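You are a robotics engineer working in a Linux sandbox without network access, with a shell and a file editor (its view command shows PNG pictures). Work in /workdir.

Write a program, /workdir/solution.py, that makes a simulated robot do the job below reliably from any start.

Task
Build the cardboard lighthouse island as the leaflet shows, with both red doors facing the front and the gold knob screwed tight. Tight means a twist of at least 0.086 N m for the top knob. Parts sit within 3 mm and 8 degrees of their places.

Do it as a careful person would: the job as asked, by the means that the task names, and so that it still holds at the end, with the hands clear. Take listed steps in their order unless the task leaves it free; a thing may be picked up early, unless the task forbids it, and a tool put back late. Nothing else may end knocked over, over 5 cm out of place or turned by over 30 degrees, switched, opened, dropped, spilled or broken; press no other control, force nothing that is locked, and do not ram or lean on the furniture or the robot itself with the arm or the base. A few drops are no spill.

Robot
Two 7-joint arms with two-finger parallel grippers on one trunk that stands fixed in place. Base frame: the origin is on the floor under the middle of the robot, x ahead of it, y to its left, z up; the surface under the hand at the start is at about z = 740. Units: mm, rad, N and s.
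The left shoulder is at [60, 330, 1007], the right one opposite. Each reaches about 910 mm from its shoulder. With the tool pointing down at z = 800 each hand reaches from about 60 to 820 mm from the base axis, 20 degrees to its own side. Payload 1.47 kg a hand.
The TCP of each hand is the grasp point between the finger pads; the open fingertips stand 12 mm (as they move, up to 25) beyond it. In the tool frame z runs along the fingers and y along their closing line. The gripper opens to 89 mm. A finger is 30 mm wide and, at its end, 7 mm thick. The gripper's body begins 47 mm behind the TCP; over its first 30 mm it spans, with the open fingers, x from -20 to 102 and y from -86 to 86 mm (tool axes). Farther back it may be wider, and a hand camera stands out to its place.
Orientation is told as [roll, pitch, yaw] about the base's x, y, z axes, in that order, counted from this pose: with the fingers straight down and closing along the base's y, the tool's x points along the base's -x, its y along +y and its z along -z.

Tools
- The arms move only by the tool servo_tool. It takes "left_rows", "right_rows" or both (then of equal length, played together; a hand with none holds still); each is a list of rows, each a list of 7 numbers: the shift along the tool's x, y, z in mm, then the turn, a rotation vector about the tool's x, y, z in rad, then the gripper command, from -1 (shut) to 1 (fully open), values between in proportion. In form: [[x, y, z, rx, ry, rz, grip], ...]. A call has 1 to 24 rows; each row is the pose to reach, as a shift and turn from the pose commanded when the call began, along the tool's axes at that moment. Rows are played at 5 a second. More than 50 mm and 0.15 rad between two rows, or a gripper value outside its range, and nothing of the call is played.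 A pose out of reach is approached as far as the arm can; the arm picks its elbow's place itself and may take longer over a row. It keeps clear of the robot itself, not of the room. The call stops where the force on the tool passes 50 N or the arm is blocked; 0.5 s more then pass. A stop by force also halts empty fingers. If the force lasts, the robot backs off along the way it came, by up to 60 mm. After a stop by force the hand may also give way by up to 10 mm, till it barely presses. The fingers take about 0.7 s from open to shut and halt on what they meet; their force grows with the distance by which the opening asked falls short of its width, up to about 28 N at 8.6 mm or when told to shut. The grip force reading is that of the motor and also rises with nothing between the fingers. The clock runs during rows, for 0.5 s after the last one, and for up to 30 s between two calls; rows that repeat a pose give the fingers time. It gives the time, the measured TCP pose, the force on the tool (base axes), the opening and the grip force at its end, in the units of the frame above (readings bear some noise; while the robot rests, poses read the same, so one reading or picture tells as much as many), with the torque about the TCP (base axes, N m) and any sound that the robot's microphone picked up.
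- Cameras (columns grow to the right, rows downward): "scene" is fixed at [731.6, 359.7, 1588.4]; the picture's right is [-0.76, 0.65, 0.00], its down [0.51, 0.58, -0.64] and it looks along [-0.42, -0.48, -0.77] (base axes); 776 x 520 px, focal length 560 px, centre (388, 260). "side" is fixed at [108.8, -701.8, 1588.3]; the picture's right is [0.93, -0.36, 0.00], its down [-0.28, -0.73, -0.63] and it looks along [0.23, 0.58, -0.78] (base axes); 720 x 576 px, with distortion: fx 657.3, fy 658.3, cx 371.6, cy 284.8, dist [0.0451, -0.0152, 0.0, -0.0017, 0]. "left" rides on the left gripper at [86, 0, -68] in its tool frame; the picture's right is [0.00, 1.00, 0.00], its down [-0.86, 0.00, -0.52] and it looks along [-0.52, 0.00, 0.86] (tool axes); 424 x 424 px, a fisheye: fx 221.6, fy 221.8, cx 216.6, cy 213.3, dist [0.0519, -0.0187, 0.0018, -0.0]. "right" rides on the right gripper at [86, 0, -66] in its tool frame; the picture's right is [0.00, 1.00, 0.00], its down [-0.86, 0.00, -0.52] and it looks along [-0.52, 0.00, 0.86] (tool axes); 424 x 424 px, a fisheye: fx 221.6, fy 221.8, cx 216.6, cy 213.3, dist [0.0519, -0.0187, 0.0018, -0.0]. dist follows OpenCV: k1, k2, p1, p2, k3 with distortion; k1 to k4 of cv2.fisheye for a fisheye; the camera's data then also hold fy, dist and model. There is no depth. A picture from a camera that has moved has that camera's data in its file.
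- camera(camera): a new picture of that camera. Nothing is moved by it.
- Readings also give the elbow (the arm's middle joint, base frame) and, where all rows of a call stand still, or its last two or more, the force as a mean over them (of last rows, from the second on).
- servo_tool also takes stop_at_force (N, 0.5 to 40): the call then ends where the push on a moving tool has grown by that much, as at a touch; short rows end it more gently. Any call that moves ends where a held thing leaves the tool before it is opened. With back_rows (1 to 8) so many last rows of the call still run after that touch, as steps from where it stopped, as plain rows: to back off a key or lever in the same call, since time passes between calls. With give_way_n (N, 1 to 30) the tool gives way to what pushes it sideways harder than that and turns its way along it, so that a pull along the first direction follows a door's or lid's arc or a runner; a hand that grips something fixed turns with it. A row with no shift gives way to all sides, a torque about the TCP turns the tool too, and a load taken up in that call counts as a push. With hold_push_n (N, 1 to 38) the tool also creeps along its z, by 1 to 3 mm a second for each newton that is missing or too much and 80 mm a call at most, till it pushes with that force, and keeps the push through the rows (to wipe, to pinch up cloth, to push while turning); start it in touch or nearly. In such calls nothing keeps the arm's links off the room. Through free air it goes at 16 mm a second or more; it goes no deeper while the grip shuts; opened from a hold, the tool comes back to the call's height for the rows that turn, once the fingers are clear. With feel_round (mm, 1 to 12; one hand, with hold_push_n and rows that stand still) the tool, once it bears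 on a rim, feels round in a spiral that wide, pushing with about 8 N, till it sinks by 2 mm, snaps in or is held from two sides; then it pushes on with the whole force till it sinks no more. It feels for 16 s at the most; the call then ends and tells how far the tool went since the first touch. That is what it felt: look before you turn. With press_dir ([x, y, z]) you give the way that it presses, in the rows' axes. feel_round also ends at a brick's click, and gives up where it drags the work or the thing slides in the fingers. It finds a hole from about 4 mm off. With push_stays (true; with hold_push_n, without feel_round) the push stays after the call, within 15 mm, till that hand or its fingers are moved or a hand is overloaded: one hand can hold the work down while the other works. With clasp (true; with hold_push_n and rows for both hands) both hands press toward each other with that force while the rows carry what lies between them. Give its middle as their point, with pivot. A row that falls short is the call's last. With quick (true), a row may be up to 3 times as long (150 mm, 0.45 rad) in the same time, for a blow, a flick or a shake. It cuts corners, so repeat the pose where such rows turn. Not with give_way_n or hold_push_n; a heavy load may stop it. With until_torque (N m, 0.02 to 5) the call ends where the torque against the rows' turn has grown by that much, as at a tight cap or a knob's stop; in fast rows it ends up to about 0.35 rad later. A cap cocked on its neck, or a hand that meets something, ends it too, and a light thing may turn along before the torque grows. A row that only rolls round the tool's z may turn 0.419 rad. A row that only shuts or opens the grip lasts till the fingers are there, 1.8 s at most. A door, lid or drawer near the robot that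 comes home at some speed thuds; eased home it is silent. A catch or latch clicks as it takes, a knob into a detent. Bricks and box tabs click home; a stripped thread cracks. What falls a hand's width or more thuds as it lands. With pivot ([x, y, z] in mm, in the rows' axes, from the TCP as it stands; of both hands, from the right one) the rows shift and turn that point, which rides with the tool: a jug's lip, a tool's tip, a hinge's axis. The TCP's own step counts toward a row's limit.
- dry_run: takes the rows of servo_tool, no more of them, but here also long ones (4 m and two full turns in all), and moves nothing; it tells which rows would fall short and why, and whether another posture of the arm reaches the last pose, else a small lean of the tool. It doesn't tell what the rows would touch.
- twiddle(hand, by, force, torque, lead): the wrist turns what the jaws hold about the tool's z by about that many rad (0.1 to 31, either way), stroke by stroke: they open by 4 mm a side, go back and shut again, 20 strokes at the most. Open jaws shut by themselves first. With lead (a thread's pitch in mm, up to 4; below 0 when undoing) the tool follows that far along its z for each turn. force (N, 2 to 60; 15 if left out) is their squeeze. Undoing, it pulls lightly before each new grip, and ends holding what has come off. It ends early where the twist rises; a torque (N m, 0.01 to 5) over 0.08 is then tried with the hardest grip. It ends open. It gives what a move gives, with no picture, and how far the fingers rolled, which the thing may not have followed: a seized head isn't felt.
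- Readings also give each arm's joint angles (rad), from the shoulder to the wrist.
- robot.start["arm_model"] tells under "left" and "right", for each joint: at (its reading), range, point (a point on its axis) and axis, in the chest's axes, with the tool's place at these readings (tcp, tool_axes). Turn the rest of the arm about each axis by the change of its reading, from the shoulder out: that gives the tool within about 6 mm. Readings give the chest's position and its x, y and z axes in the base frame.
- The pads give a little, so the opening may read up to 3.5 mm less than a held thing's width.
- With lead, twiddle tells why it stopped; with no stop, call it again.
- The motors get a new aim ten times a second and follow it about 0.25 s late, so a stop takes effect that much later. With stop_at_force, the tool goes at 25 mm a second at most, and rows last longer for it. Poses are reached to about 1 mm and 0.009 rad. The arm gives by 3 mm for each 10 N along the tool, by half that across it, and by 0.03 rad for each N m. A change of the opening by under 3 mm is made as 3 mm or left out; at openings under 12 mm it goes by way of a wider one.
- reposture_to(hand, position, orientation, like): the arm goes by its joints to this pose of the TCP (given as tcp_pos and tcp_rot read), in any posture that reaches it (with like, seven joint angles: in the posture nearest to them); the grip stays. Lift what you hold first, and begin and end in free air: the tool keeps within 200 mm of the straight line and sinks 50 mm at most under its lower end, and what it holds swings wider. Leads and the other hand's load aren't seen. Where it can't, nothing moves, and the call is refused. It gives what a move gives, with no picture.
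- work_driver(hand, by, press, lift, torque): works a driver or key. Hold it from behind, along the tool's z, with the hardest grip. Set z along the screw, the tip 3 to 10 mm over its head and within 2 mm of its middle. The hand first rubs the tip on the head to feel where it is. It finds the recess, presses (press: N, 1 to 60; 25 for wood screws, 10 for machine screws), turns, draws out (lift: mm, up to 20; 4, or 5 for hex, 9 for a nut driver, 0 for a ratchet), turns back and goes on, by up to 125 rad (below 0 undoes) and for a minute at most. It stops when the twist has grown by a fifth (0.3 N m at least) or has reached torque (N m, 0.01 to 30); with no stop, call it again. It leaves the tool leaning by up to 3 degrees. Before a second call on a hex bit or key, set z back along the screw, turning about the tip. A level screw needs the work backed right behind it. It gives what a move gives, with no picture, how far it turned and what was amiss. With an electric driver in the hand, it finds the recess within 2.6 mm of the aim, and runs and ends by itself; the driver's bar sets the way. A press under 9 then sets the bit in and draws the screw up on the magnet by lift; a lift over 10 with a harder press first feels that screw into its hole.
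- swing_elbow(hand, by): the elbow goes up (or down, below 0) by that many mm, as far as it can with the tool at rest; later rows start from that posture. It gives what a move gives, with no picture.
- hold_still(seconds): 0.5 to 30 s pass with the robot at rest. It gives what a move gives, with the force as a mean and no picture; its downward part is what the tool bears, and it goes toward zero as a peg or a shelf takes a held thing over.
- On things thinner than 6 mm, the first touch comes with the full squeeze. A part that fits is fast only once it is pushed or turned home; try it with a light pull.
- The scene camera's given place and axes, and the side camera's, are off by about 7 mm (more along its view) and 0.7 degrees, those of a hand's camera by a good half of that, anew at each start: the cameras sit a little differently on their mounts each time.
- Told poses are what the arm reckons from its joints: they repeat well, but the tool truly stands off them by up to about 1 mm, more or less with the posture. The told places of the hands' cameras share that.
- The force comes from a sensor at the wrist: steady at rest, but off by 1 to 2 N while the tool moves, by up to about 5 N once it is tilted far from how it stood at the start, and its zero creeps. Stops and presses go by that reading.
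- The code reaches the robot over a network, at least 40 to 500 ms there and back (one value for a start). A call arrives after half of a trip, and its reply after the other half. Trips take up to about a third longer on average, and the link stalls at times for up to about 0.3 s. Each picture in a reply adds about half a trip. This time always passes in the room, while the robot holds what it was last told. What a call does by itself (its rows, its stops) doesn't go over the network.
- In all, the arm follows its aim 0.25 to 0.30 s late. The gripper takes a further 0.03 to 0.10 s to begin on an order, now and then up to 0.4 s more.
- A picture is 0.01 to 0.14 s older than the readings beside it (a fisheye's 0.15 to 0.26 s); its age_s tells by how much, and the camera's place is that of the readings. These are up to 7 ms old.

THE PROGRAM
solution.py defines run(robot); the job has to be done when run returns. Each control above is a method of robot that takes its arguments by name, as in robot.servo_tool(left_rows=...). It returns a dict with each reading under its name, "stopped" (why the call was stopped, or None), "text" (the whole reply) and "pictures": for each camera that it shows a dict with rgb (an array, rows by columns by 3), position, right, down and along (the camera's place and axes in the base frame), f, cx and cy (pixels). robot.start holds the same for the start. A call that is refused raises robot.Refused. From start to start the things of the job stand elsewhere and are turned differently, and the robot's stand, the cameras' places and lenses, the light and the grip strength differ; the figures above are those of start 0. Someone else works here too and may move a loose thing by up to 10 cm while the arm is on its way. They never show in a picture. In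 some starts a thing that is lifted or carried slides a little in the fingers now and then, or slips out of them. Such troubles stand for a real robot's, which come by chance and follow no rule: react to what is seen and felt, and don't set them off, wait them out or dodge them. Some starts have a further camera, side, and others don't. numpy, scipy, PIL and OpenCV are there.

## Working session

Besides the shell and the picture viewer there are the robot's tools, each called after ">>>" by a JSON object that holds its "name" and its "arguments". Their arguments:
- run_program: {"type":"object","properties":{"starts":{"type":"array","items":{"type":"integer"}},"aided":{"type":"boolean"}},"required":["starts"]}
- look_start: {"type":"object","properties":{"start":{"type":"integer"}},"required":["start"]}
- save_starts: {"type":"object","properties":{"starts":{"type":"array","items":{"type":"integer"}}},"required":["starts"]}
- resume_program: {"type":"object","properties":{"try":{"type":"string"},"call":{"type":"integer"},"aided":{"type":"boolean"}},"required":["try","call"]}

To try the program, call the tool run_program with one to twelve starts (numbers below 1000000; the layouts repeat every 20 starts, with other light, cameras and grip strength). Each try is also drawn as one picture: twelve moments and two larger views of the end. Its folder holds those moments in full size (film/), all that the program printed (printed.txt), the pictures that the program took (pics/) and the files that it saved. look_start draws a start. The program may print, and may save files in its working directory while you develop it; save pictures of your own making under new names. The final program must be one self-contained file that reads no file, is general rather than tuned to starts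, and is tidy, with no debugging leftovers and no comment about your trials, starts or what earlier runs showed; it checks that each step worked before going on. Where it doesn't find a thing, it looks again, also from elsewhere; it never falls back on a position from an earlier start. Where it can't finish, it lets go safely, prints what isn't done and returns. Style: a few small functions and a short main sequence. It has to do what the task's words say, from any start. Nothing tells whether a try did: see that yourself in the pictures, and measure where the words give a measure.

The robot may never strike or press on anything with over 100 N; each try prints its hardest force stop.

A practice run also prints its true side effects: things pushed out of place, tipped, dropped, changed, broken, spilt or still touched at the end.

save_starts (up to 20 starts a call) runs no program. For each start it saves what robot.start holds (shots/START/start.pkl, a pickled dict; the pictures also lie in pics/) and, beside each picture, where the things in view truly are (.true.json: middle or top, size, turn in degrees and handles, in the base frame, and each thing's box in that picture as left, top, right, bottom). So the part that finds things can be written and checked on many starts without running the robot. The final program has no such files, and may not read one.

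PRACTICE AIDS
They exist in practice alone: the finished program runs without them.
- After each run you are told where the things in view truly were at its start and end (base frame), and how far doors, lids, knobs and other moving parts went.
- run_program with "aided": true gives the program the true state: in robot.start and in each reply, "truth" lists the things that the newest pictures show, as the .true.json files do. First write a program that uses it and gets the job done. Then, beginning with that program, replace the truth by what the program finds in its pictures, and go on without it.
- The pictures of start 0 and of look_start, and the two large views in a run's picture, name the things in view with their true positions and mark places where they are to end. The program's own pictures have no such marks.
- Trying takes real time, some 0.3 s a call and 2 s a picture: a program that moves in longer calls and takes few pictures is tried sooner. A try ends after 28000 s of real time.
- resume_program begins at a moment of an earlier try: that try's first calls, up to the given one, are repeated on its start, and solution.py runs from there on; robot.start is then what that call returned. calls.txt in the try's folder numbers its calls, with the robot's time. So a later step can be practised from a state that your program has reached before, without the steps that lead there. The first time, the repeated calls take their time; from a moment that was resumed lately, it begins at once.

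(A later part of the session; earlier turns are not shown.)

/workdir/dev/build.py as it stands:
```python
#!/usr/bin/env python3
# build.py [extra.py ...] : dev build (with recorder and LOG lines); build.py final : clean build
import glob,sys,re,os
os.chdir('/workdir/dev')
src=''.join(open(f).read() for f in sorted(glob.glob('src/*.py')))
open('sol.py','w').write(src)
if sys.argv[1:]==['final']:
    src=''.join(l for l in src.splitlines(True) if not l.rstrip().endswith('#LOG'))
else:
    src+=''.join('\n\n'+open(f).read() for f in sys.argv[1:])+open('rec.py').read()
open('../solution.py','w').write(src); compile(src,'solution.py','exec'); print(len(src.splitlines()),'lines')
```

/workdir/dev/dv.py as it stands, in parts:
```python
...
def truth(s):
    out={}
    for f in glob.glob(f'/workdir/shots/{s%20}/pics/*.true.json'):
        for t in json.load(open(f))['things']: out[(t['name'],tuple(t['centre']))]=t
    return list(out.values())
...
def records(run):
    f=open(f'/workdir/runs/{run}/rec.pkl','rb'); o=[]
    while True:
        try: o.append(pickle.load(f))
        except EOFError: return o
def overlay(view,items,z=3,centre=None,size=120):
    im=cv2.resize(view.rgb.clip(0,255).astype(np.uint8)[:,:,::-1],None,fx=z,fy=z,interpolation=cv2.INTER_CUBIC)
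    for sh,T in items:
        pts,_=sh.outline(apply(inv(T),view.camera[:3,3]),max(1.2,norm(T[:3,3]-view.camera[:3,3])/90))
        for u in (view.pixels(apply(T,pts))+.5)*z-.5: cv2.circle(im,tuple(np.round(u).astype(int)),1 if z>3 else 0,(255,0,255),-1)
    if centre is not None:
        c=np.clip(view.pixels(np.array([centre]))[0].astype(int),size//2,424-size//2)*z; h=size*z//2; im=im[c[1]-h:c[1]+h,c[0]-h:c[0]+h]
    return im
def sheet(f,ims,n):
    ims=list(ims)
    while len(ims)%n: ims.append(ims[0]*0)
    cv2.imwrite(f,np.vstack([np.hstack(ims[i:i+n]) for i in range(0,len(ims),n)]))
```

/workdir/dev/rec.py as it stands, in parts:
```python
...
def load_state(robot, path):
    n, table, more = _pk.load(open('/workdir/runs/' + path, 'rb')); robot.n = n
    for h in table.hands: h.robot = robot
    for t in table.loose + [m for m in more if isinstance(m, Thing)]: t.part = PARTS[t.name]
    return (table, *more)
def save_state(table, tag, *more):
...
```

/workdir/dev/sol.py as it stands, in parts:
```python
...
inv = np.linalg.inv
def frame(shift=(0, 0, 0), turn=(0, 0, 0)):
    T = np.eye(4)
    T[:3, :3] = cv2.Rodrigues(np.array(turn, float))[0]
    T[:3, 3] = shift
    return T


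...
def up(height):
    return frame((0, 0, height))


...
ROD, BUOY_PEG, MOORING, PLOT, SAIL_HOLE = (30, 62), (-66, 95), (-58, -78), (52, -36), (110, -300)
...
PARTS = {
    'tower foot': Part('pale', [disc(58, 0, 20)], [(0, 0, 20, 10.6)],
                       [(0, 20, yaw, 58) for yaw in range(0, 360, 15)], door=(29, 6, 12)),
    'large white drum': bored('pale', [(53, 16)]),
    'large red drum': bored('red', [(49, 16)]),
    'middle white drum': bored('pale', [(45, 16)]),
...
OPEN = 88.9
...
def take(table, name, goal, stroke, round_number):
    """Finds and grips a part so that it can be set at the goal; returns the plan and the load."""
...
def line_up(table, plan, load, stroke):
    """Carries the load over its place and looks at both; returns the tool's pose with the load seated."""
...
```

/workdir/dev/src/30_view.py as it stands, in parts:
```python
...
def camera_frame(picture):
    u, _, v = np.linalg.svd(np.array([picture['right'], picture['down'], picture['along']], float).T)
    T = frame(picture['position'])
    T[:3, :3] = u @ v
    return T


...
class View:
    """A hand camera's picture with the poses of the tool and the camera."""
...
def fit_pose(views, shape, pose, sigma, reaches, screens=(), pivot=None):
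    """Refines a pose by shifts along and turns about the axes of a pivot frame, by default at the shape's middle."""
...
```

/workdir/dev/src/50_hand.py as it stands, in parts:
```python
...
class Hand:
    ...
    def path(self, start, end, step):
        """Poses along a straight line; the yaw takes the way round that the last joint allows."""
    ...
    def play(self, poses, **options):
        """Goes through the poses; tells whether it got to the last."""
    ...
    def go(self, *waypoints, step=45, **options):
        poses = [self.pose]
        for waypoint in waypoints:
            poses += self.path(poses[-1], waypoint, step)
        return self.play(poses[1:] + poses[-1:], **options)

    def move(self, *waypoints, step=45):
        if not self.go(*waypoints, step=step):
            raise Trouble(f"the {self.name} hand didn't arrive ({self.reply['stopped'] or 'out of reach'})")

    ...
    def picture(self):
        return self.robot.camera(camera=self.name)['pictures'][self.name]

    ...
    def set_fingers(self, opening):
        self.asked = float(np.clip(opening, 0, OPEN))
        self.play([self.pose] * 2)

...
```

```bash
cd /workdir/runs/014_start0 && ls && grep -v 'again\|new ' printed.txt | cut -c1-170
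```

```text
calls.txt
film
film.png
pics
printed.txt
rec.pkl
solution.py
state_10.pkl
state_11.pkl
state_12.pkl
state_13.pkl
state_14.pkl
state_15.pkl
state_16.pkl
state_17.pkl
state_18.pkl
state_19.pkl
state_20.pkl
state_5.pkl
state_6.pkl
state_7.pkl
state_8.pkl
state_9.pkl
states.txt
right board [ 414.82 -104.09  750.19] [0.   0.   0.69] mount [ 93.19  -1.48 -77.45] 0.8271297899028975
left board [ 414.25 -104.92  748.77] [ 0.    0.   -3.93] mount [ 84.29  -3.97 -70.56] 0.7422006730514429
== tower foot 40 75
   plan left cost 2.6 match 0.55 lean [0, 0] wound [200, 134] [ 0.    0.   28.82] [354.84  90.48 759.31]
      grip 58.0 [0.2, -0.2, 0.4] [-0.51 -0.4  -0.26]
      held 0.59/0.60 103/103 [-0.4  -0.17  0.48] [ 0.16 -0.14 -0.03]
      board 0.89 n 411 [-0.19 -0.17 -0.37] [0.44 0.11 1.17]
      push left 106.0 lowest 106.6 of 175 [-0.13 -0.34] None [0.1, 0.2, -0.5]
      board 0.85 n 415 [-0.03 -0.23 -0.45] [ 0.16  1.   -0.32]
      seated 0.72 [-0.15 -0.45  1.09] [ 0.92 -0.18  0.18] None
== large white drum 56 116
   plan left cost 2.2 match 0.70 lean [0, 0] wound [186, 179] [ 0.    0.   26.27] [440.53 185.59 758.13]
      grip 51.2 [0.0, 0.3, -0.2] [ 0.   -0.33  0.34]
      held 0.57/0.58 81/82 [-0.65 -0.27  0.05] [-0.01 -0.47 -0.  ]
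      board 0.88 n 536 [ 0.1   0.34 -0.39] [-2.01  0.78  0.83]
      push left 89.8 lowest 90.2 of 155.0 [-0.29 -0.49] None [-0.2, 0.2, -0.5]
      board 0.83 n 536 [-0.16 -1.31 -0.24] [-1.26  0.39 -0.84]
      seated 0.72 [ 0.46 -0.65  3.06] [ 0.44 -0.23 -0.21] None
== large red drum 70 142
   plan right cost 2.5 match 0.89 lean [15, 15] wound [172, 262] [11.07  0.   26.76] [ 270.14 -294.49  756.81]
      grip 47.6 [-0.7, 0.1, 0.6] [ 0.25  0.07 -0.8 ]
      held 0.75/0.74 116/115 [-0.08  0.47 -0.48] [ 0.01 -0.01 -0.04]
      board 0.84 n 557 [-0.49 -0.17 -0.83] [ 0.39 -0.64  2.91]
      push left 71.9 lowest 72.1 of 139.0 [-0.13  0.32] None [-0.4, 0.1, 0.0]
      board 0.81 n 524 [-0.34 -0.06 -0.35] [ 0.41 -1.22  1.97]
      seated 0.78 [ 0.47  0.08 -0.04] [0.08 0.3  0.2 ] None
== middle white drum 85 172
   plan right cost 1.5 match 0.81 lean [0, 0] wound [185, 112] [ 0.   0.  27.8] [ 419.07 -293.41  757.17]
      grip 43.9 [-0.3, 0.0, 0.3] [ 0.18  0.24 -0.42]
      held 0.77/0.77 110/109 [ 0.05  0.42 -0.17] [ 0.04 -0.25 -0.03]
      board 0.76 n 567 [ 0.47 -0.14 -0.39] [-2.06  2.44  2.16]
      push left 56.2 lowest 56.2 of 123.0 [-0.16  0.64] None [-0.4, 0.2, -0.2]
      board 0.73 n 668 [ 0.44  0.42 -0.37] [-1.92  2.29  2.75]
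      seated 0.78 [-0.26  0.44  0.74] [ 0.53 -0.31  0.06] None
== middle red drum 99 196
   plan left cost 1.1 match 0.74 lean [0, 0] wound [183, 134] [ 0.    0.   28.04] [250.62  89.75 756.71]
      grip 40.0 [-0.2, -0.1, 0.0] [ 0.61 -0.14  0.55]
      held 0.68/0.68 85/85 [ 0.16 -0.22  0.21] [-0.12  0.26 -0.02]
      board 0.76 n 550 [-0.1   0.14 -0.04] [-2.52 -0.22  1.12]
      push left 39.5 lowest 40.1 of 107.0 [0.16 0.13] None [-0.2, 0.3, -0.5]
      board 0.74 n 514 [-0.01 -0.31 -0.67] [-1.94  0.2   0.99]
      seated 0.56 [-0.42  0.49 -0.52] [0.16 0.85 0.44] None
== small white drum 114 225
   plan left cost 0.8 match 0.64 lean [0, 0] wound [185, 179] [ 0.    0.   28.29] [352.78 223.1  757.77]
      grip 36.9 [-0.1, 0.4, -0.1] [-0.05 -0.   -0.29]
      held 0.40/0.40 39/39 [-1.01 -0.38 -0.03] [ 0.    0.07 -0.08]
      board 0.78 n 665 [-0.    0.26 -0.1 ] [-2.03  0.08  1.58]
      push left 22.8 lowest 23.4 of 91.0 [0.23 0.36] None [-0.9, -1.8, -0.2]
      board 0.76 n 627 [ 0.35 -0.32 -0.22] [-2.02  0.93  0.56]
      seated 0.62 [ 0.72 -0.24  1.04] [-0.59 -1.02 -0.09] None
== small red drum 128 248
   plan right cost 0.5 match 0.88 lean [0, 0] wound [182, 82] [ 0.    0.   28.53] [ 378.87 -375.53  756.96]
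      grip 32.0 [-0.5, 0.3, -0.2] [-0.08 -0.32  0.16]
      held 0.82/0.82 93/92 [-0.29  0.37  0.26] [ 0.12 -0.18  0.01]
      board 0.81 n 773 [-0.03  0.44 -0.62] [-2.21  2.65  2.63]
      push left 8.2 lowest 7.8 of 75.0 [-0.45 -0.03] None [-0.8, 0.4, 0.0]
      board 0.81 n 672 [ 0.29  0.55 -0.79] [-2.64  2.67  4.21]
      seated 0.77 [-0.25  0.19  0.08] [-0.25  0.04 -0.13] None
== gallery disc 143 276
   plan left cost 1.7 match 0.76 lean [15, 15] wound [185, 179] [10.55  0.   27.26] [269.69 185.24 754.08]
      grip 52.0 [0.3, 0.4, -0.2] [ 0.76 -0.14 -0.25]
      held 0.36/0.37 41/43 [-1.21 -0.11 -0.69] [-0.23 -0.13  0.28]
      board 0.71 n 655 [-0.29  0.52 -0.4 ] [-3.38 -0.32  2.62]
      push left 0.2 lowest -1.0 of 59.0 [-0.23 -0.43] None [-0.4, 0.9, 2.1]
      board 0.70 n 558 [-0.02 -0.11 -0.63] [-2.39  1.11  2.86]
      seated 0.65 [-0.68  0.26 -0.85] [ 0.4   0.67 -0.11] None
== lantern drum 159 305
   plan right cost 0.5 match 0.81 lean [15, 15] wound [183, 187] [ 2.59  0.   31.87] [ 267.09 -432.86  758.58]
      grip 29.6 [-0.7, 0.8, 0.2] [ 0.33 -0.44 -0.4 ]
      held 0.74/0.73 78/76 [-0.35  0.41 -0.4 ] [ 0.1 -0.5 -0.1]
      board 0.80 n 794 [ 0.11 -0.12 -0.15] [1.77 1.45 2.38]
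      push left -0.3 lowest -1.0 of 47.0 [-0.6  -0.35] None [-1.2, 0.6, 2.4]
      board 0.79 n 778 [ 0.23 -0.05 -0.27] [1.4  1.61 2.69]
      seated 0.79 [-0.24  0.03  0.22] [-0.22  0.55  0.06] None
== tower roof 174 331
   plan left cost 1.4 match 0.59 lean [0, 0] wound [178, 179] [ 0.    0.   26.98] [439.4   85.72 755.36]
      grip 39.5 [-0.3, 0.4, 0.7] [-0.52  0.84 -1.11]
      held 0.34/0.34 18/21 [-1.16 -0.3   0.35] [-0.16 -0.2   0.02]
      board 0.75 n 668 [ 0.39  0.17 -0.2 ] [-1.45  0.16  1.73]
      push left 3.7 lowest -1.0 of 27.0 [-0.55  0.47] stopped in row 5 (left hand): the force on the tool changed by as much as was asked; the commanded pose now lies on 
      feel time_s: 355.9 left_tcp_pos: [444.0, -42.2, 955.8] left_tcp_rot: [-0.003, 0.011, 2.354] left_ft_force: [0.1, 0.2, 1.6] left_mean force: [-1.37, 0.97, 5.81] left
      push left -1.3 lowest -1.0 of 27.0 [-1.25  0.97] None [-0.1, 0.3, 1.3]
      board 0.74 n 623 [ 0.28 -0.18 -0.16] [-1.78  0.66  1.64]
      seated 0.44 [-1.98  1.3  -3.58] [ 0.24  0.26 -0.06] None
== buoy 191 359
   plan right cost 0.9 match 0.80 lean [0, 0] wound [182, 183] [ 0.    0.   28.58] [270.05 -14.71 759.98]
      grip 22.9 [-0.7, 0.7, -0.2] [-0.28 -0.33 -0.33]
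      held 0.62/0.68 63/71 [-1.25  0.64  0.85] [-0.11 -0.23  0.  ]
      board 0.75 n 454 [ 0.31  0.13 -0.13] [-0.45  2.01  2.96]
      push left 24.7 lowest -1.0 of 27.5 [-0.47  0.19] stopped in row 3 (right hand): the force on the tool changed by as much as was asked; the commanded pose now lies o
      feel time_s: 385.3 left_tcp_pos: [280.0, 430.1, 1088.9] left_tcp_rot: [0.002, 0.002, -2.714] left_ft_force: [0.2, 0.7, -0.1] left_mean force: [-0.01, 0.64, -0.11] l
      push left -1.5 lowest -1.0 of 27.5 [-0.47 -0.41] None [-0.6, 0.6, -0.2]
      board 0.75 n 455 [0.83 0.84 0.03] [-1.27  1.41 -0.64]
      seated 0.65 [-0.83 -0.68 -1.41] [-0.15  0.36 -0.13] None
== boat 208 389
   plan left cost 0.2 match 0.67 lean [0, 0] wound [264, 150] [ 0.    0.   27.46] [519.49 119.97 757.7 ]
      grip 25.2 [0.0, 0.6, 0.3] [ 0.4  -0.08 -0.45]
      held 0.64/0.68 76/83 [-0.38 -0.49  0.96] [ 0.08 -0.62  0.55]
      board 0.71 n 303 [ 0.45 -0.01  0.15] [ 1.17  0.87 -1.37]
      push left -0.1 lowest -1.0 of 12 [0.06 0.27] None [0.1, 1.1, 2.4]
      board 0.74 n 372 [ 0.73  0.01 -0.02] [-0.35  1.83 -1.15]
      seated 0.64 [-0.12  0.06 -0.02] [1.07 0.7  0.1 ] None
== cottage 224 416
   plan right cost 0.2 match 0.78 lean [0, 0] wound [281, 295] [ 0.   -0.   29.47] [ 340.36 -289.17  762.27]
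      grip 33.3 [-0.7, 0.8, 0.4] [-0.87 -0.53  0.04]
      held 0.71/0.72 102/104 [-1.07  0.77  1.07] [ 0.11 -1.31 -0.02]
      board 0.81 n 482 [-0.35  0.19  0.3 ] [ 2.27 -2.9   1.1 ]
      push left -0.2 lowest -1.0 of 52 [0.17 0.31] None [-0.8, 0.0, 3.2]
      board 0.77 n 538 [ 0.04 -0.02  0.23] [ 1.15 -1.97  0.68]
      seated 0.76 [ 0.37 -0.15  0.34] [ 0.84 -0.55  0.67] None
== sail 243 453
   plan right cost -0.1 match 0.30 lean [0, 0] wound [81, 117] [ 0.    0.   78.62] [ 524.02 -421.43  799.75]
      grip 6.0 [-0.5, 0.7, 0.1] [-0.03  0.24 -0.13]
      held 0.00/0.00 0/0 [ 0.68  0.42 -0.55] [0.37 0.78 0.05]
      board 0.78 n 510 [0.8  0.6  0.72] [0.47 1.45 0.55]
      push left 14.7 lowest -1.0 of 16 [0.92 0.6 ] stopped in row 3 (right hand): the force on the tool changed by as much as was asked; the commanded pose now lies on th
      feel time_s: 495.5 left_tcp_pos: [279.4, 430.5, 1089.7] left_tcp_rot: [0.0, -0.004, -2.718] left_ft_force: [0.2, 0.7, -0.1] left_mean force: [0.09, 0.45, -0.07] lef
      push left -2.3 lowest -1.0 of 16 [0.12 1.3 ] None [0.3, 0.0, 5.1]
      board 0.77 n 557 [0.71 0.71 0.08] [-0.02  0.76  0.83]
      seated 0.00 [-0.07  0.28  1.94] [ 0.48 -0.05  0.41] None
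== cottage roof 262 500
   plan right cost 1.4 match 0.61 lean [0, 0] wound [240, 295] [ 0.    0.   26.98] [ 442.79 -431.26  756.19]
      grip 40.8 [-0.5, 1.2, 0.9] [-0.17 -0.02 -0.12]
      held 0.63/0.64 178/186 [-2.05  0.6   1.94] [-0.02 -1.65  0.04]
      board 0.75 n 556 [ 0.39 -0.15 -0.06] [ 4.42 -0.39  0.39]
      push left -0.6 lowest -1.0 of 28 [-0.32  0.69] None [0.0, 2.9, 0.5]
      board 0.70 n 657 [ 0.84 -0.95 -0.16] [ 2.71 -0.36 -0.67]
      seated 0.60 [-0.15 -0.53  0.16] [ 0.04 -0.25 -0.14] None
== fir tree 277 522
   plan right cost 0.6 match 0.73 lean [15, 15] wound [185, 321] [ 6.73  0.   42.71] [ 608.9  -405.12  779.02]
      grip 29.1 [-0.5, 0.3, 0.9] [-0.07 -0.13 -0.3 ]
      held 0.37/0.35 36/30 [-1.81  0.22  0.28] [-0.06 -0.32  0.04]
      board 0.70 n 496 [ 1.12 -0.95  0.59] [ 3.58 -0.37 -1.5 ]
      push left 11.2 lowest -1.0 of 12 [-0.89  0.33] stopped in row 2 (right hand): the force on the tool changed by as much as was asked; the commanded pose now lies on 
      feel time_s: 562.6 left_tcp_pos: [279.6, 430.5, 1089.6] left_tcp_rot: [0.0, -0.005, -2.718] left_ft_force: [0.1, 0.5, 0.1] left_mean force: [0.08, 0.6, -0.17] left_
      push left -2.2 lowest -1.0 of 12 [-4.39 -9.57] None [4.9, 3.6, 4.7]
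Traceback (most recent call last):
  File "solution.py", line 1202, in run
    _run(_Rec(robot))
    ~~~~^^^^^^^^^^^^^
  File "solution.py", line 1184, in run
    do_step(table, 0)
    ~~~~~~~^^^^^^^^^^
  File "solution.py", line 1172, in do_step
    let_go(plan.hand, plan.width)
    ~~~~~~^^^^^^^^^^^^^^^^^^^^^^^
  File "solution.py", line 1153, in let_go
    hand.move(hand.within_reach(up(50) @ hand.pose), step=20)
    ~~~~~~~~~^^^^^^^^^^^^^^^^^^^^^^^^^^^^^^^^^^^^^^^^^^^^^^^^
  File "solution.py", line 738, in move
    raise Trouble(f"the {self.name} hand didn't arrive ({self.reply['stopped'] or 'out of reach'})")
<run_path>.Trouble: the right hand didn't arrive (out of reach)
```

View /workdir/runs/014_start0/film.png

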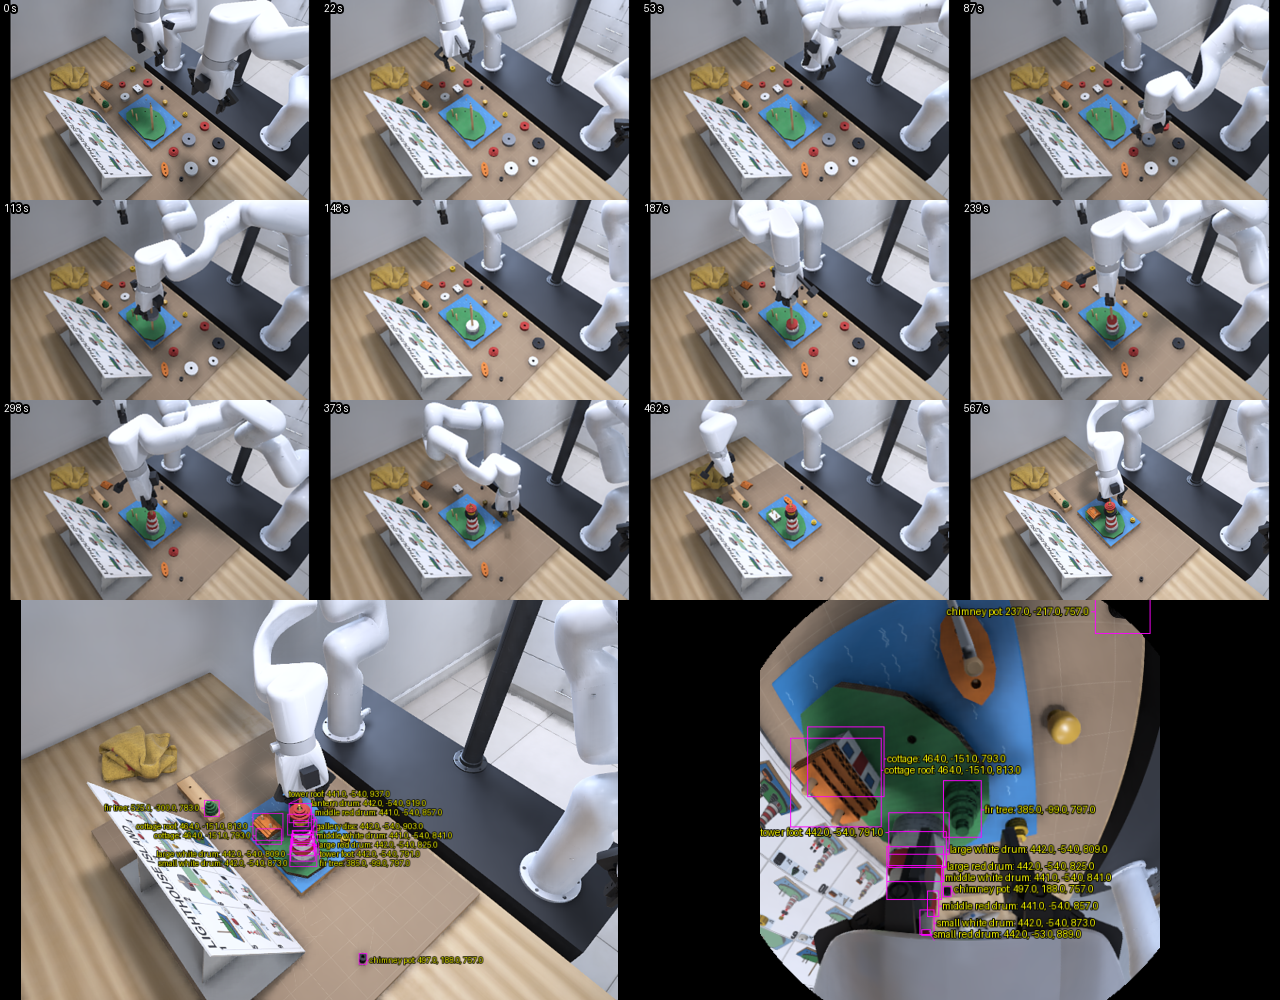

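```bash
cd /workdir/dev && cat > show.py <<'E'
import sys; sys.path.insert(0,'/workdir/dev')
from dv import *
R=[r for r in records(sys.argv[1]) if not isinstance(r[2],str)]; off=int(sys.argv[4]) if len(sys.argv)>4 else 0
for i in range(int(sys.argv[2]),min(int(sys.argv[3])+1,len(R)+off)):
    k,kw,rep=R[i-off]
    if k=='camera': print(i,'camera',kw['camera']); continue
    h=kw.get('hand') or ('left' if 'left_rows' in kw else 'right')
    o={a:(np.round(b,2).tolist() if not isinstance(b,str) else b) for a,b in kw.items() if 'rows' not in a and a!='hand'}
    rows=kw.get(h+'_rows')
    print(i,k[:5],h,(len(rows),np.round(rows[-1],2).tolist()) if rows else '',o or '','\n    t',rep['time_s'],rep[h+'_tcp_pos'],rep[h+'_tcp_rot'],'F',rep[h+'_ft_force'],'T',rep[h+'_torque'],'w',rep[h+'_grip_width'],rep[h+'_gripper_force'])
    for l in rep['text'].splitlines():
        if not l.startswith(('left_','right_','time_s','chest')) and l.strip(): print('    >',l[:330])
E
python3 show.py 014_start0 283 295; python3 show.py 014_start0 255 258;  python3 show.py 014_start0 185 188
```

```text
283 servo right (5, [4.68, -0.09, 2.78, 0.0, -0.26, 0.01, -0.06])  
    t 535.8 [613.3, -406.5, 836.9] [0.002, -0.262, 2.913] F [-0.6, 0.5, 0.3] T [-0.1, -0.06, 0.03] w 42.1 0.0
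    > right joints allow a turn about the tool's z of: [2.793, -3.665]
284 servo right (7, [11.7, -0.11, 44.6, -0.0, -0.0, -0.0, -0.06]) {'stop_at_force': 5} 
    t 538.4 [613.1, -406.3, 790.8] [0.003, -0.26, 2.913] F [-0.3, 0.6, 0.2] T [-0.11, -0.02, 0.02] w 42.1 0.0
    > right joints allow a turn about the tool's z of: [2.967, -3.665]
285 servo right (2, [-0.0, 0.0, 0.0, 0.0, 0.0, 0.0, -0.55])  
    t 539.6 [613.1, -406.3, 791.1] [0.003, -0.26, 2.913] F [-0.5, 0.3, 0.9] T [-0.09, -0.03, 0.01] w 29.1 21.8
    > right joints allow a turn about the tool's z of: [2.967, -3.665]
286 servo right (4, [-5.14, 0.01, -19.33, 0.0, -0.0, 0.0, -0.55])  
    t 540.9 [613.4, -406.0, 810.7] [0.003, -0.26, 2.913] F [-0.7, 0.3, 0.0] T [-0.07, -0.06, 0.01] w 28.1 24.8
    > right joints allow a turn about the tool's z of: [2.967, -3.665]
    > heard: crack
287 servo right (18, [-290.52, -255.47, 41.97, 0.41, -0.0, 1.55, -0.55])  
    t 545.2 [386.3, -92.0, 844.8] [0.002, -0.26, 1.305] F [-0.2, 0.6, 0.1] T [-0.12, 0.0, -0.01] w 28.1 24.4
    > right joints allow a turn about the tool's z of: [0.698, -6.283]
288 camera right
289 servo right (4, [5.56, -2.17, 15.36, 0.0, 0.01, -0.0, -0.55])  
    t 546.8 [388.4, -94.2, 828.8] [-0.006, -0.255, 1.309] F [-0.3, 0.4, 0.2] T [-0.08, 0.01, 0.0] w 28.1 24.6
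    > right joints allow a turn about the tool's z of: [0.873, -6.283]
290 servo right (2, [0.17, 0.47, 1.27, -0.0, 0.0, 0.0, -0.55])  
    t 547.8 [387.7, -93.5, 826.8] [0.003, -0.258, 1.307] F [-0.2, 0.7, 0.0] T [-0.13, 0.01, -0.02] w 28.1 24.5
    > right joints allow a turn about the tool's z of: [0.873, -6.283]
291 servo right (3, [3.9, -0.04, 14.77, -0.0, -0.0, -0.0, -0.55]) {'stop_at_force': 10} 
    t 548.8 [387.1, -93.6, 823.7] [0.003, -0.258, 1.307] F [-0.5, 0.6, -0.1] T [-0.11, -0.03, -0.01] w 28.1 24.6
    > right joints allow a turn about the tool's z of: [0.873, -6.283]
    > stopped in row 2 (right hand): the force on the tool changed by as much as was asked; the commanded pose now lies on the row's line, as far along as the tool got
292 servo right (3, [-0.0, 0.0, 0.0, -0.0, 0.0, -0.0, -0.55]) {'hold_push_n': 8, 'feel_round': 4, 'press_dir': [0.26, -0.0, 0.97]} 
    t 562.6 [384.1, -103.2, 810.3] [-0.009, -0.265, 1.312] F [5.0, 2.8, 7.9] T [-0.1, -0.21, -0.02] w 27.6 17.1
    > right joints allow a turn about the tool's z of: [0.873, -6.283]
    > the right tool went since the first touch: [-4.2, -10.6, -1.1]
293 servo right (2, [-0.32, -0.01, -1.18, 0.0, -0.0, -0.0, -0.55]) {'stop_at_force': 10} 
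    t 563.6 [383.6, -103.5, 810.3] [-0.007, -0.265, 1.312] F [4.9, 3.6, 4.7] T [-0.03, -0.23, -0.03] w 27.6 17.1
    > right joints allow a turn about the tool's z of: [0.873, -6.283]
294 servo right (2, [0.0, 0.0, 0.0, -0.0, -0.0, -0.0, -0.06])  
    t 565.4 [383.6, -103.5, 810.3] [-0.007, -0.265, 1.312] F [-0.2, 0.8, 0.0] T [-0.12, 0.01, -0.01] w 41.6 0.0
    > right joints allow a turn about the tool's z of: [0.873, -6.283]
295 servo right (4, [-13.1, -0.34, -48.25, -0.0, -0.0, 0.0, -0.06])  
    t 566.8 [380.1, -104.3, 858.1] [0.007, -0.255, 1.309] F [-0.5, 0.7, 0.2] T [-0.13, -0.04, -0.03] w 41.6 0.0
    > right joints allow a turn about the tool's z of: [0.698, -6.283]
255 servo right (3, [2.0, 0.81, 15.26, -0.0, -0.02, 0.0, -1.0])  
    t 475.4 [356.8, -181.7, 868.7] [0.003, -0.019, -1.578] F [-0.5, 0.9, 0.2] T [-0.14, -0.05, 0.01] w 6.0 27.3
    > right joints allow a turn about the tool's z of: [3.84, -2.967]
256 servo right (2, [-0.07, -0.22, 1.86, 0.0, 0.0, -0.0, -1.0])  
    t 476.4 [357.2, -181.6, 866.4] [0.003, -0.021, -1.578] F [-0.8, 0.9, 0.2] T [-0.16, -0.09, 0.01] w 6.0 27.4
    > right joints allow a turn about the tool's z of: [3.84, -2.967]
257 servo right (4, [0.41, -0.06, 19.56, -0.0, -0.0, 0.0, -1.0]) {'stop_at_force': 10} 
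    t 477.6 [357.5, -181.2, 862.5] [0.003, -0.019, -1.578] F [-0.6, 1.0, 0.1] T [-0.16, -0.05, 0.01] w 6.0 26.8
    > right joints allow a turn about the tool's z of: [3.84, -2.967]
    > stopped in row 3 (right hand): the force on the tool changed by as much as was asked; the commanded pose now lies on the row's line, as far along as the tool got
258 servo right (3, [0.0, -0.0, 0.0, 0.0, -0.0, -0.0, -1.0]) {'hold_push_n': 8, 'feel_round': 4, 'press_dir': [0.02, -0.0, 1.0]} 
    t 495.5 [356.8, -180.7, 845.4] [0.007, -0.017, -1.592] F [-0.1, -1.5, 10.0] T [-0.27, -0.08, 0.0] w 6.0 26.9
    > right joints allow a turn about the tool's z of: [3.84, -2.967]
    > the right tool went since the first touch: [-0.1, 0.4, -1.9]
185 servo left (2, [-0.34, -0.27, 0.89, -0.0, 0.0, 0.0, -0.33])  
    t 351.0 [445.6, -43.5, 987.3] [-0.004, 0.007, 2.356] F [0.1, 0.6, 0.0] T [-0.09, 0.02, 0.0] w 39.3 23.6
    > left joints allow a turn about the tool's z of: [2.793, -3.84]
186 servo left (5, [-0.22, 0.12, 31.19, 0.0, -0.0, 0.0, -0.33]) {'stop_at_force': 10} 
    t 353.0 [444.8, -42.7, 960.8] [-0.004, 0.007, 2.356] F [-0.7, 0.4, 0.0] T [-0.06, -0.02, 0.0] w 40.0 25.4
    > left joints allow a turn about the tool's z of: [2.793, -3.84]
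    > stopped in row 5 (left hand): the force on the tool changed by as much as was asked; the commanded pose now lies on the row's line, as far along as the tool got
187 servo left (3, [0.0, 0.0, 0.0, -0.0, 0.0, 0.0, -0.33]) {'hold_push_n': 8, 'feel_round': 4, 'press_dir': [-0.01, 0.0, 1.0]} 
    t 355.9 [444.0, -42.2, 955.8] [-0.003, 0.011, 2.354] F [0.1, 0.2, 1.6] T [-0.07, -0.02, 0.0] w 40.0 25.7
    > left joints allow a turn about the tool's z of: [2.793, -3.84]
    > the left tool went since the first touch: [-0.8, 0.4, -4.9]
    > stopped in row 3 (left hand): it sank and bears again, or is held from two sides; the commanded pose is now the measured one
188 servo left (2, [0.0, -0.0, -0.31, -0.0, -0.0, 0.0, -0.33]) {'stop_at_force': 10} 
    t 356.9 [444.1, -42.2, 955.8] [-0.003, 0.011, 2.354] F [-0.1, 0.3, 1.3] T [-0.08, -0.01, 0.0] w 40.0 25.4
    > left joints allow a turn about the tool's z of: [2.793, -3.84]
```

```bash
cd /workdir/dev && cat ../runs/014_start0/states.txt | tr '\n' ';'; python3 - <<'E'
from dv import *
for t in truth(0): print(t['name'],t.get('size'))
E
cat > x.py <<'E'
def heard(h): return [l for l in h.reply['text'].splitlines() if 'heard' in l]
def run(robot):
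    table, = load_state(robot, '014_start0/state_5.pkl'); h = table.hands[1]; h.reply = robot.start
    for a in (33, 32, 31.5, 31, 30.5, 30, 29, 28, 27, 26, 25, 24, 23):
        h.set_fingers(42); h.set_fingers(a); r1 = (h.opening, h.reply['right_gripper_force'], heard(h))
        h.play([h.pose] * 8)
        print(a, r1, h.opening, h.reply['right_gripper_force'], heard(h))
        if a == 31: h.picture()
    h.set_fingers(42); h.picture()
E
python3 build.py x.py
```

```text
20 40;19 56;18 70;17 85;16 99;15 114;14 128;13 143;12 159;11 174;10 191;9 208;8 224;7 243;6 262;5 277;tower foot [58.0, 58.0, 20.0]
large white drum [53.0, 53.0, 16.0]
large red drum [49.0, 49.0, 16.0]
middle white drum [45.0, 45.0, 16.0]
middle red drum [41.0, 41.0, 16.0]
small white drum [37.0, 37.0, 16.0]
small red drum [33.0, 33.0, 16.0]
gallery disc [52.0, 52.0, 12.0]
lantern drum [30.0, 30.0, 20.0]
tower roof [42.0, 42.0, 16.0]
cottage [48.0, 34.0, 24.0]
cottage roof [54.0, 42.0, 16.0]
chimney pot [15.0, 15.0, 16.0]
chimney pot [15.0, 15.0, 16.0]
fir tree [32.0, 32.0, 56.0]
fir tree [32.0, 32.0, 56.0]
1229 lines
```

>>> {"name": "resume_program", "arguments": {"try": "014_start0", "call": 284}}

```text
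start 0: the program ran to its end; ended at 600 s after 42 calls; force stops 0; side effects: none; picture: runs/015_start0/film.png
truly, at the start (base frame, mm): tower foot middle [355.0, 90.0, 759.0], turned -20.0 degrees; large white drum middle [440.0, 185.0, 757.0], turned -90.0 degrees; large red drum middle [270.0, -295.0, 757.0], turned -90.0 degrees; middle white drum middle [419.0, -294.0, 757.0], turned 101.0 degrees; middle red drum middle [251.0, 89.0, 757.0], turned -180.0 degrees; small white drum middle [352.0, 223.0, 757.0], turned -13.0 degrees; small red drum middle [379.0, -376.0, 757.0], turned 125.0 degrees; gallery disc middle [270.0, 185.0, 755.0], turned -90.0 degrees; lantern drum middle [267.0, -434.0, 759.0], turned -111.0 degrees; tower roof middle [440.0, 85.0, 757.0], turned -90.0 degrees; cottage middle [341.0, -289.0, 761.0], turned -92.0 degrees; cottage roof middle [443.0, -432.0, 757.0], turned -75.0 degrees; chimney pot middle [497.0, 188.0, 757.0], turned -171.0 degrees; chimney pot middle [237.0, -217.0, 757.0], turned -67.0 degrees; fir tree middle [525.0, -300.0, 783.0], turned -90.0 degrees; fir tree middle [609.0, -406.0, 777.0], turned 12.0 degrees
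truly, at the end (base frame, mm): tower foot middle [447.0, -43.0, 791.0], turned -90.0 degrees; large white drum middle [446.0, -44.0, 809.0], turned -124.0 degrees; large red drum middle [446.0, -44.0, 825.0], turned -154.0 degrees; middle white drum middle [445.0, -43.0, 841.0], turned -150.0 degrees; middle red drum middle [446.0, -43.0, 857.0], turned 132.0 degrees; small white drum middle [446.0, -43.0, 873.0], turned -47.0 degrees; small red drum middle [446.0, -43.0, 889.0], turned -90.0 degrees; gallery disc middle [446.0, -44.0, 903.0], turned -105.0 degrees; lantern drum middle [446.0, -44.0, 919.0], turned -52.0 degrees; tower roof middle [446.0, -44.0, 937.0], turned -99.0 degrees; cottage middle [468.0, -142.0, 793.0], turned -90.0 degrees; cottage roof middle [468.0, -142.0, 813.0], turned -90.0 degrees; chimney pot middle [497.0, 188.0, 757.0], turned -171.0 degrees; chimney pot middle [237.0, -217.0, 757.0], turned -67.0 degrees; fir tree middle [525.0, -300.0, 783.0], turned -90.0 degrees; fir tree middle [609.0, -406.0, 777.0], turned 13.0 degrees
33 (33.3, 0.0, []) 33.3 0.1 []
32 (32.0, 0.1, []) 32.0 0.0 []
31.5 (31.7, 1.2, []) 31.7 2.2 []
31 (31.7, 2.8, []) 31.7 1.8 []
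30.5 (31.7, 2.9, []) 31.7 2.3 []
30 (31.7, 2.4, []) 31.7 2.6 []
29 (31.7, 4.5, []) 31.7 4.5 []
28 (31.2, 7.5, []) 31.2 7.5 []
27 (31.2, 10.6, []) 31.2 10.3 []
26 (31.2, 12.7, []) 31.2 12.8 []
25 (31.2, 16.0, []) 31.2 16.0 []
24 (30.7, 16.3, []) 30.7 16.3 []
23 (30.4, 16.5, []) 30.4 16.7 []
```

```bash
cd /workdir/dev
cat > x.py <<'E'
def say(h, tag):
    r = h.reply; n = h.name
    print(tag, r['time_s'], r[n + '_tcp_pos'], r[n + '_tcp_rot'], 'F', r[n + '_ft_force'], 'T', r[n + '_torque'], 'w', h.opening, [l[:300] for l in r['text'].splitlines() if l.strip() and not l.startswith(('left_', 'right_', 'time_s', 'chest')) and 'joints allow' not in l])
def run(robot):
    table, = load_state(robot, '014_start0/state_10.pkl')
    name, place, entry = table.steps[0]
    goal, stroke = table.board @ frame(place), entry - place[2]
    plan, load = take(table, name, goal, stroke, 0); h = plan.hand
    seated = line_up(table, plan, load, stroke)
    print('seated z', seated[2, 3], stroke)
    h.move(up(stroke + 4) @ seated, step=8); h.move(up(stroke + 3) @ seated)
    h.go(seated, step=8, stop_at_force=4); say(h, 'down')
    h.play([h.pose] * 5, hold_push_n=5); say(h, 'push')
    h.picture(); save_state(table, 'k', plan, load, seated)
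    for i in range(4):
        h.reply = robot.twiddle(hand=h.name, by=9, torque=0.1, lead=1); say(h, 'tw')
        h.picture()
E
python3 build.py x.py
```

```text
1237 lines
```

>>> {"name": "resume_program", "arguments": {"try": "014_start0", "call": 191}}

```text
start 0: the program ran to its end; ended at 525 s after 22 calls; force stops 0; side effects: none; picture: runs/016_start0/film.png
truly, at the start (base frame, mm): tower foot middle [355.0, 90.0, 759.0], turned -20.0 degrees; large white drum middle [440.0, 185.0, 757.0], turned -90.0 degrees; large red drum middle [270.0, -295.0, 757.0], turned -90.0 degrees; middle white drum middle [419.0, -294.0, 757.0], turned 101.0 degrees; middle red drum middle [251.0, 89.0, 757.0], turned -180.0 degrees; small white drum middle [352.0, 223.0, 757.0], turned -13.0 degrees; small red drum middle [379.0, -376.0, 757.0], turned 125.0 degrees; gallery disc middle [270.0, 185.0, 755.0], turned -90.0 degrees; lantern drum middle [267.0, -434.0, 759.0], turned -111.0 degrees; tower roof middle [440.0, 85.0, 757.0], turned -90.0 degrees; cottage middle [341.0, -289.0, 761.0], turned -92.0 degrees; cottage roof middle [443.0, -432.0, 757.0], turned -75.0 degrees; chimney pot middle [497.0, 188.0, 757.0], turned -171.0 degrees; chimney pot middle [237.0, -217.0, 757.0], turned -67.0 degrees; fir tree middle [525.0, -300.0, 783.0], turned -90.0 degrees; fir tree middle [609.0, -406.0, 777.0], turned 12.0 degrees
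truly, at the end (base frame, mm): tower foot middle [448.0, -41.0, 791.0], turned -91.0 degrees; large white drum middle [448.0, -41.0, 809.0], turned -125.0 degrees; large red drum middle [448.0, -41.0, 825.0], turned -155.0 degrees; middle white drum middle [447.0, -41.0, 841.0], turned -151.0 degrees; middle red drum middle [447.0, -41.0, 857.0], turned 132.0 degrees; small white drum middle [448.0, -41.0, 873.0], turned -48.0 degrees; small red drum middle [447.0, -40.0, 889.0], turned -91.0 degrees; gallery disc middle [448.0, -41.0, 903.0], turned -106.0 degrees; lantern drum middle [448.0, -41.0, 919.0], turned -52.0 degrees; tower roof middle [448.0, -41.0, 937.0], turned -99.0 degrees; cottage middle [341.0, -289.0, 761.0], turned -92.0 degrees; cottage roof middle [443.0, -432.0, 757.0], turned -75.0 degrees; chimney pot middle [497.0, 188.0, 757.0], turned -171.0 degrees; chimney pot middle [237.0, -217.0, 757.0], turned -67.0 degrees; fir tree middle [525.0, -300.0, 783.0], turned -90.0 degrees; fir tree middle [609.0, -406.0, 777.0], turned 12.0 degrees
      again chimney pot 0.68>0.67 [-0.41 -0.78 -0.14]
      again gold knob 0.62>0.62 [ 0.15 -0.31 -0.39]
   plan right cost 0.6 match 0.62 lean [0, 0] wound [216, 187] [ 0.    0.   37.55] [ 296.1  -127.72  761.51]
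      grip 24.4 [-0.6, 0.8, -0.1] [ 0.05 -0.02 -0.25]
      held 0.64/0.66 42/42 [-0.33  0.38 -0.12] [-0.01 -0.43 -0.01]
      board 0.73 n 835 [ 0.38 -0.09 -0.36] [1.68 1.22 3.15]
seated z 982.3151763870378 11.0
down 381.1 [444.8, -42.7, 988.0] [0.002, 0.002, -2.632] F [-1.0, 0.6, -0.1] T [-0.09, -0.1, 0.01] w 24.4 ["stopped in row 3 (right hand): the force on the tool changed by as much as was asked; the commanded pose now lies on the row's line, as far along as the tool got"]
push 382.7 [444.8, -42.7, 988.0] [0.002, 0.004, -2.632] F [-1.1, -0.6, 5.4] T [-0.2, -0.05, 0.0] w 24.4 []
tw 420.7 [444.9, -42.7, 986.6] [0.005, 0.002, -2.219] F [-0.6, 0.8, 0.0] T [-0.14, -0.07, 0.0] w 37.2 ['fingers rolled: 9.006', 'strokes: 5']
tw 450.6 [445.2, -42.0, 986.2] [0.0, 0.001, 1.339] F [-0.5, 0.6, -0.1] T [-0.11, -0.05, 0.0] w 37.2 ['fingers rolled: 9.006', 'strokes: 4']
tw 488.4 [446.7, -40.9, 985.7] [0.009, 0.002, 1.758] F [-0.6, 0.7, 0.1] T [-0.13, -0.06, 0.01] w 36.9 ['fingers rolled: 9.006', 'strokes: 4']
tw 524.5 [447.1, -40.8, 985.9] [0.009, -0.003, 2.185] F [-0.5, 0.6, 0.3] T [-0.12, -0.06, 0.02] w 36.4 ['fingers rolled: 9.006', 'strokes: 4']
```

```bash
cd /workdir/dev && python3 show.py 016_start0 13 22 | grep -v allow | cut -c1-250; cat > t_k.py <<'E'
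import sys; sys.path.insert(0,'/workdir/dev')
from dv import *
R=[r for r in records(sys.argv[1]) if r[0]=='camera']
ims=[cv2.resize(list(r[2]['pictures'].values())[0]['rgb'][170:330,130:290,::-1],None,fx=3,fy=3,interpolation=cv2.INTER_CUBIC) for r in R[-6:]]
sheet('/workdir/v/k.png',ims,3)
E
python3 t_k.py 016_start0; ls ../runs/016_start0/film
```

```text
13 servo right (5, [-0.0, -0.0, 0.0, 0.0, -0.0, -0.0, -0.72]) {'hold_push_n': 5} 
    t 382.7 [444.8, -42.7, 988.0] [0.002, 0.004, -2.632] F [-1.1, -0.6, 5.4] T [-0.2, -0.05, 0.0] w 24.4 28.0
14 camera right
15 twidd right  {'by': 9, 'torque': 0.1, 'lead': 1} 
    t 420.7 [444.9, -42.7, 986.6] [0.005, 0.002, -2.219] F [-0.6, 0.8, 0.0] T [-0.14, -0.07, 0.0] w 37.2 0.1
    > fingers rolled: 9.006
    > strokes: 5
16 camera right
17 twidd right  {'by': 9, 'torque': 0.1, 'lead': 1} 
    t 450.6 [445.2, -42.0, 986.2] [0.0, 0.001, 1.339] F [-0.5, 0.6, -0.1] T [-0.11, -0.05, 0.0] w 37.2 0.1
    > fingers rolled: 9.006
    > strokes: 4
18 camera right
19 twidd right  {'by': 9, 'torque': 0.1, 'lead': 1} 
    t 488.4 [446.7, -40.9, 985.7] [0.009, 0.002, 1.758] F [-0.6, 0.7, 0.1] T [-0.13, -0.06, 0.01] w 36.9 0.1
    > fingers rolled: 9.006
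    > strokes: 4
20 camera right
21 twidd right  {'by': 9, 'torque': 0.1, 'lead': 1} 
    t 524.5 [447.1, -40.8, 985.9] [0.009, -0.003, 2.185] F [-0.5, 0.6, 0.3] T [-0.12, -0.06, 0.02] w 36.4 0.1
    > fingers rolled: 9.006
    > strokes: 4
22 camera right
00_0s.png
01_22s.png
02_46s.png
03_72s.png
04_107s.png
05_139s.png
06_165s.png
07_213s.png
08_267s.png
09_335s.png
10_421s.png
11_525s.png
```

View /workdir/v/k.png

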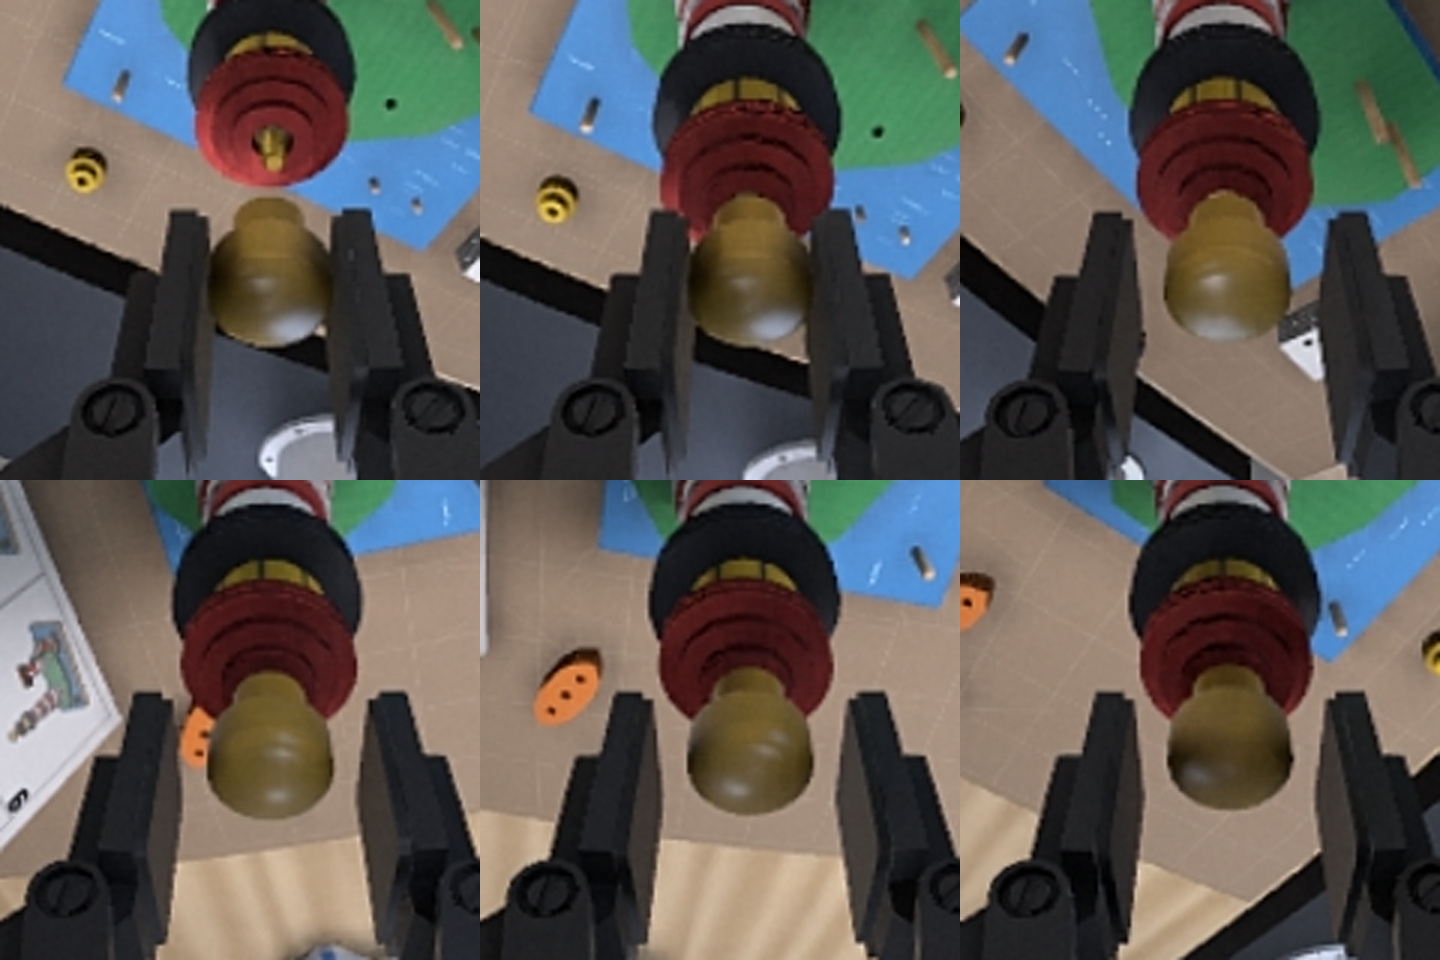

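```bash
cd /workdir/dev && cat >> dv.py <<'E'
def state(path):
    n,t,more=pickle.load(open('/workdir/runs/'+path,'rb'))
    for x in t.loose+[m for m in more if isinstance(m,Thing)]: x.part=PARTS[x.name]
    return (t,*more)
def run_views(run,table,off=0):
    """(call, hand, View) of each picture of a run"""
    R=[r for r in records(run) if not isinstance(r[2],str)]; op={'left':OPEN,'right':OPEN}; out=[]
    for i,(k,kw,rep) in enumerate(R):
        if k=='camera':
            if kw['camera'] not in op: continue
            h=table.hands[kw['camera']=='right']; p=rep['pictures'][h.name]
            out.append((i+off,h.name,View(p,camera_frame(p)@inv(h.told_mount),h.mount,op[h.name])))
        elif 'left_grip_width' in rep: op={n:rep[n+'_grip_width'] for n in op}
    return out
E
cat > t_k.py <<'E'
import sys; sys.path.insert(0,'/workdir/dev')
from dv import *
t,=state('014_start0/state_10.pkl'); ims=[]; K=PARTS['gold knob']; RF=PARTS['tower roof']
for i,h,v in run_views(sys.argv[1],t)[int(sys.argv[2]):]:
    roof,s=fit_pose([v],RF,t.board@frame((*ROD,180)),[2,2,2,.005,.005,.001],(5,4,3,2,1.5),[(K,t.board@frame((*ROD,200)))])
    k,s2=fit_pose([v],K,roof@up(19),[.1,.1,4,.005,.005,.001],(6,5,4,3,2,1.5))
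    print(i,roof[:3,3],round(s.mean(),2),'knob',(inv(roof)@k)[:3,3],round(s2.mean(),2),'in tool',(inv(v.tool)@k)[:3,3])
    ims.append(overlay(v,[(K,k),(RF,roof)],4,k[:3,3],110))
sheet('/workdir/v/k.png',ims,3)
E
python3 t_k.py 016_start0 -5
```

```text
14 [444.07 -43.09 927.65] 0.56 knob [ 0.02 -0.03 20.77] 0.69 in tool [-1.39  0.25 39.32]
16 [444.48 -42.76 927.17] 0.61 knob [ 0.13 -0.02 19.91] 0.56 in tool [-0.77 -0.37 39.42]
18 [445.23 -40.76 927.44] 0.56 knob [-0.07 -0.07 18.9 ] 0.71 in tool [-0.81  0.38 39.79]
20 [446.21 -39.55 925.96] 0.54 knob [-0.16 -0.09 18.21] 0.58 in tool [-1.03 -0.09 41.43]
22 [445.9  -39.18 925.36] 0.54 knob [-0.01 -0.12 17.26] 0.59 in tool [-1.41  0.   43.16]
```

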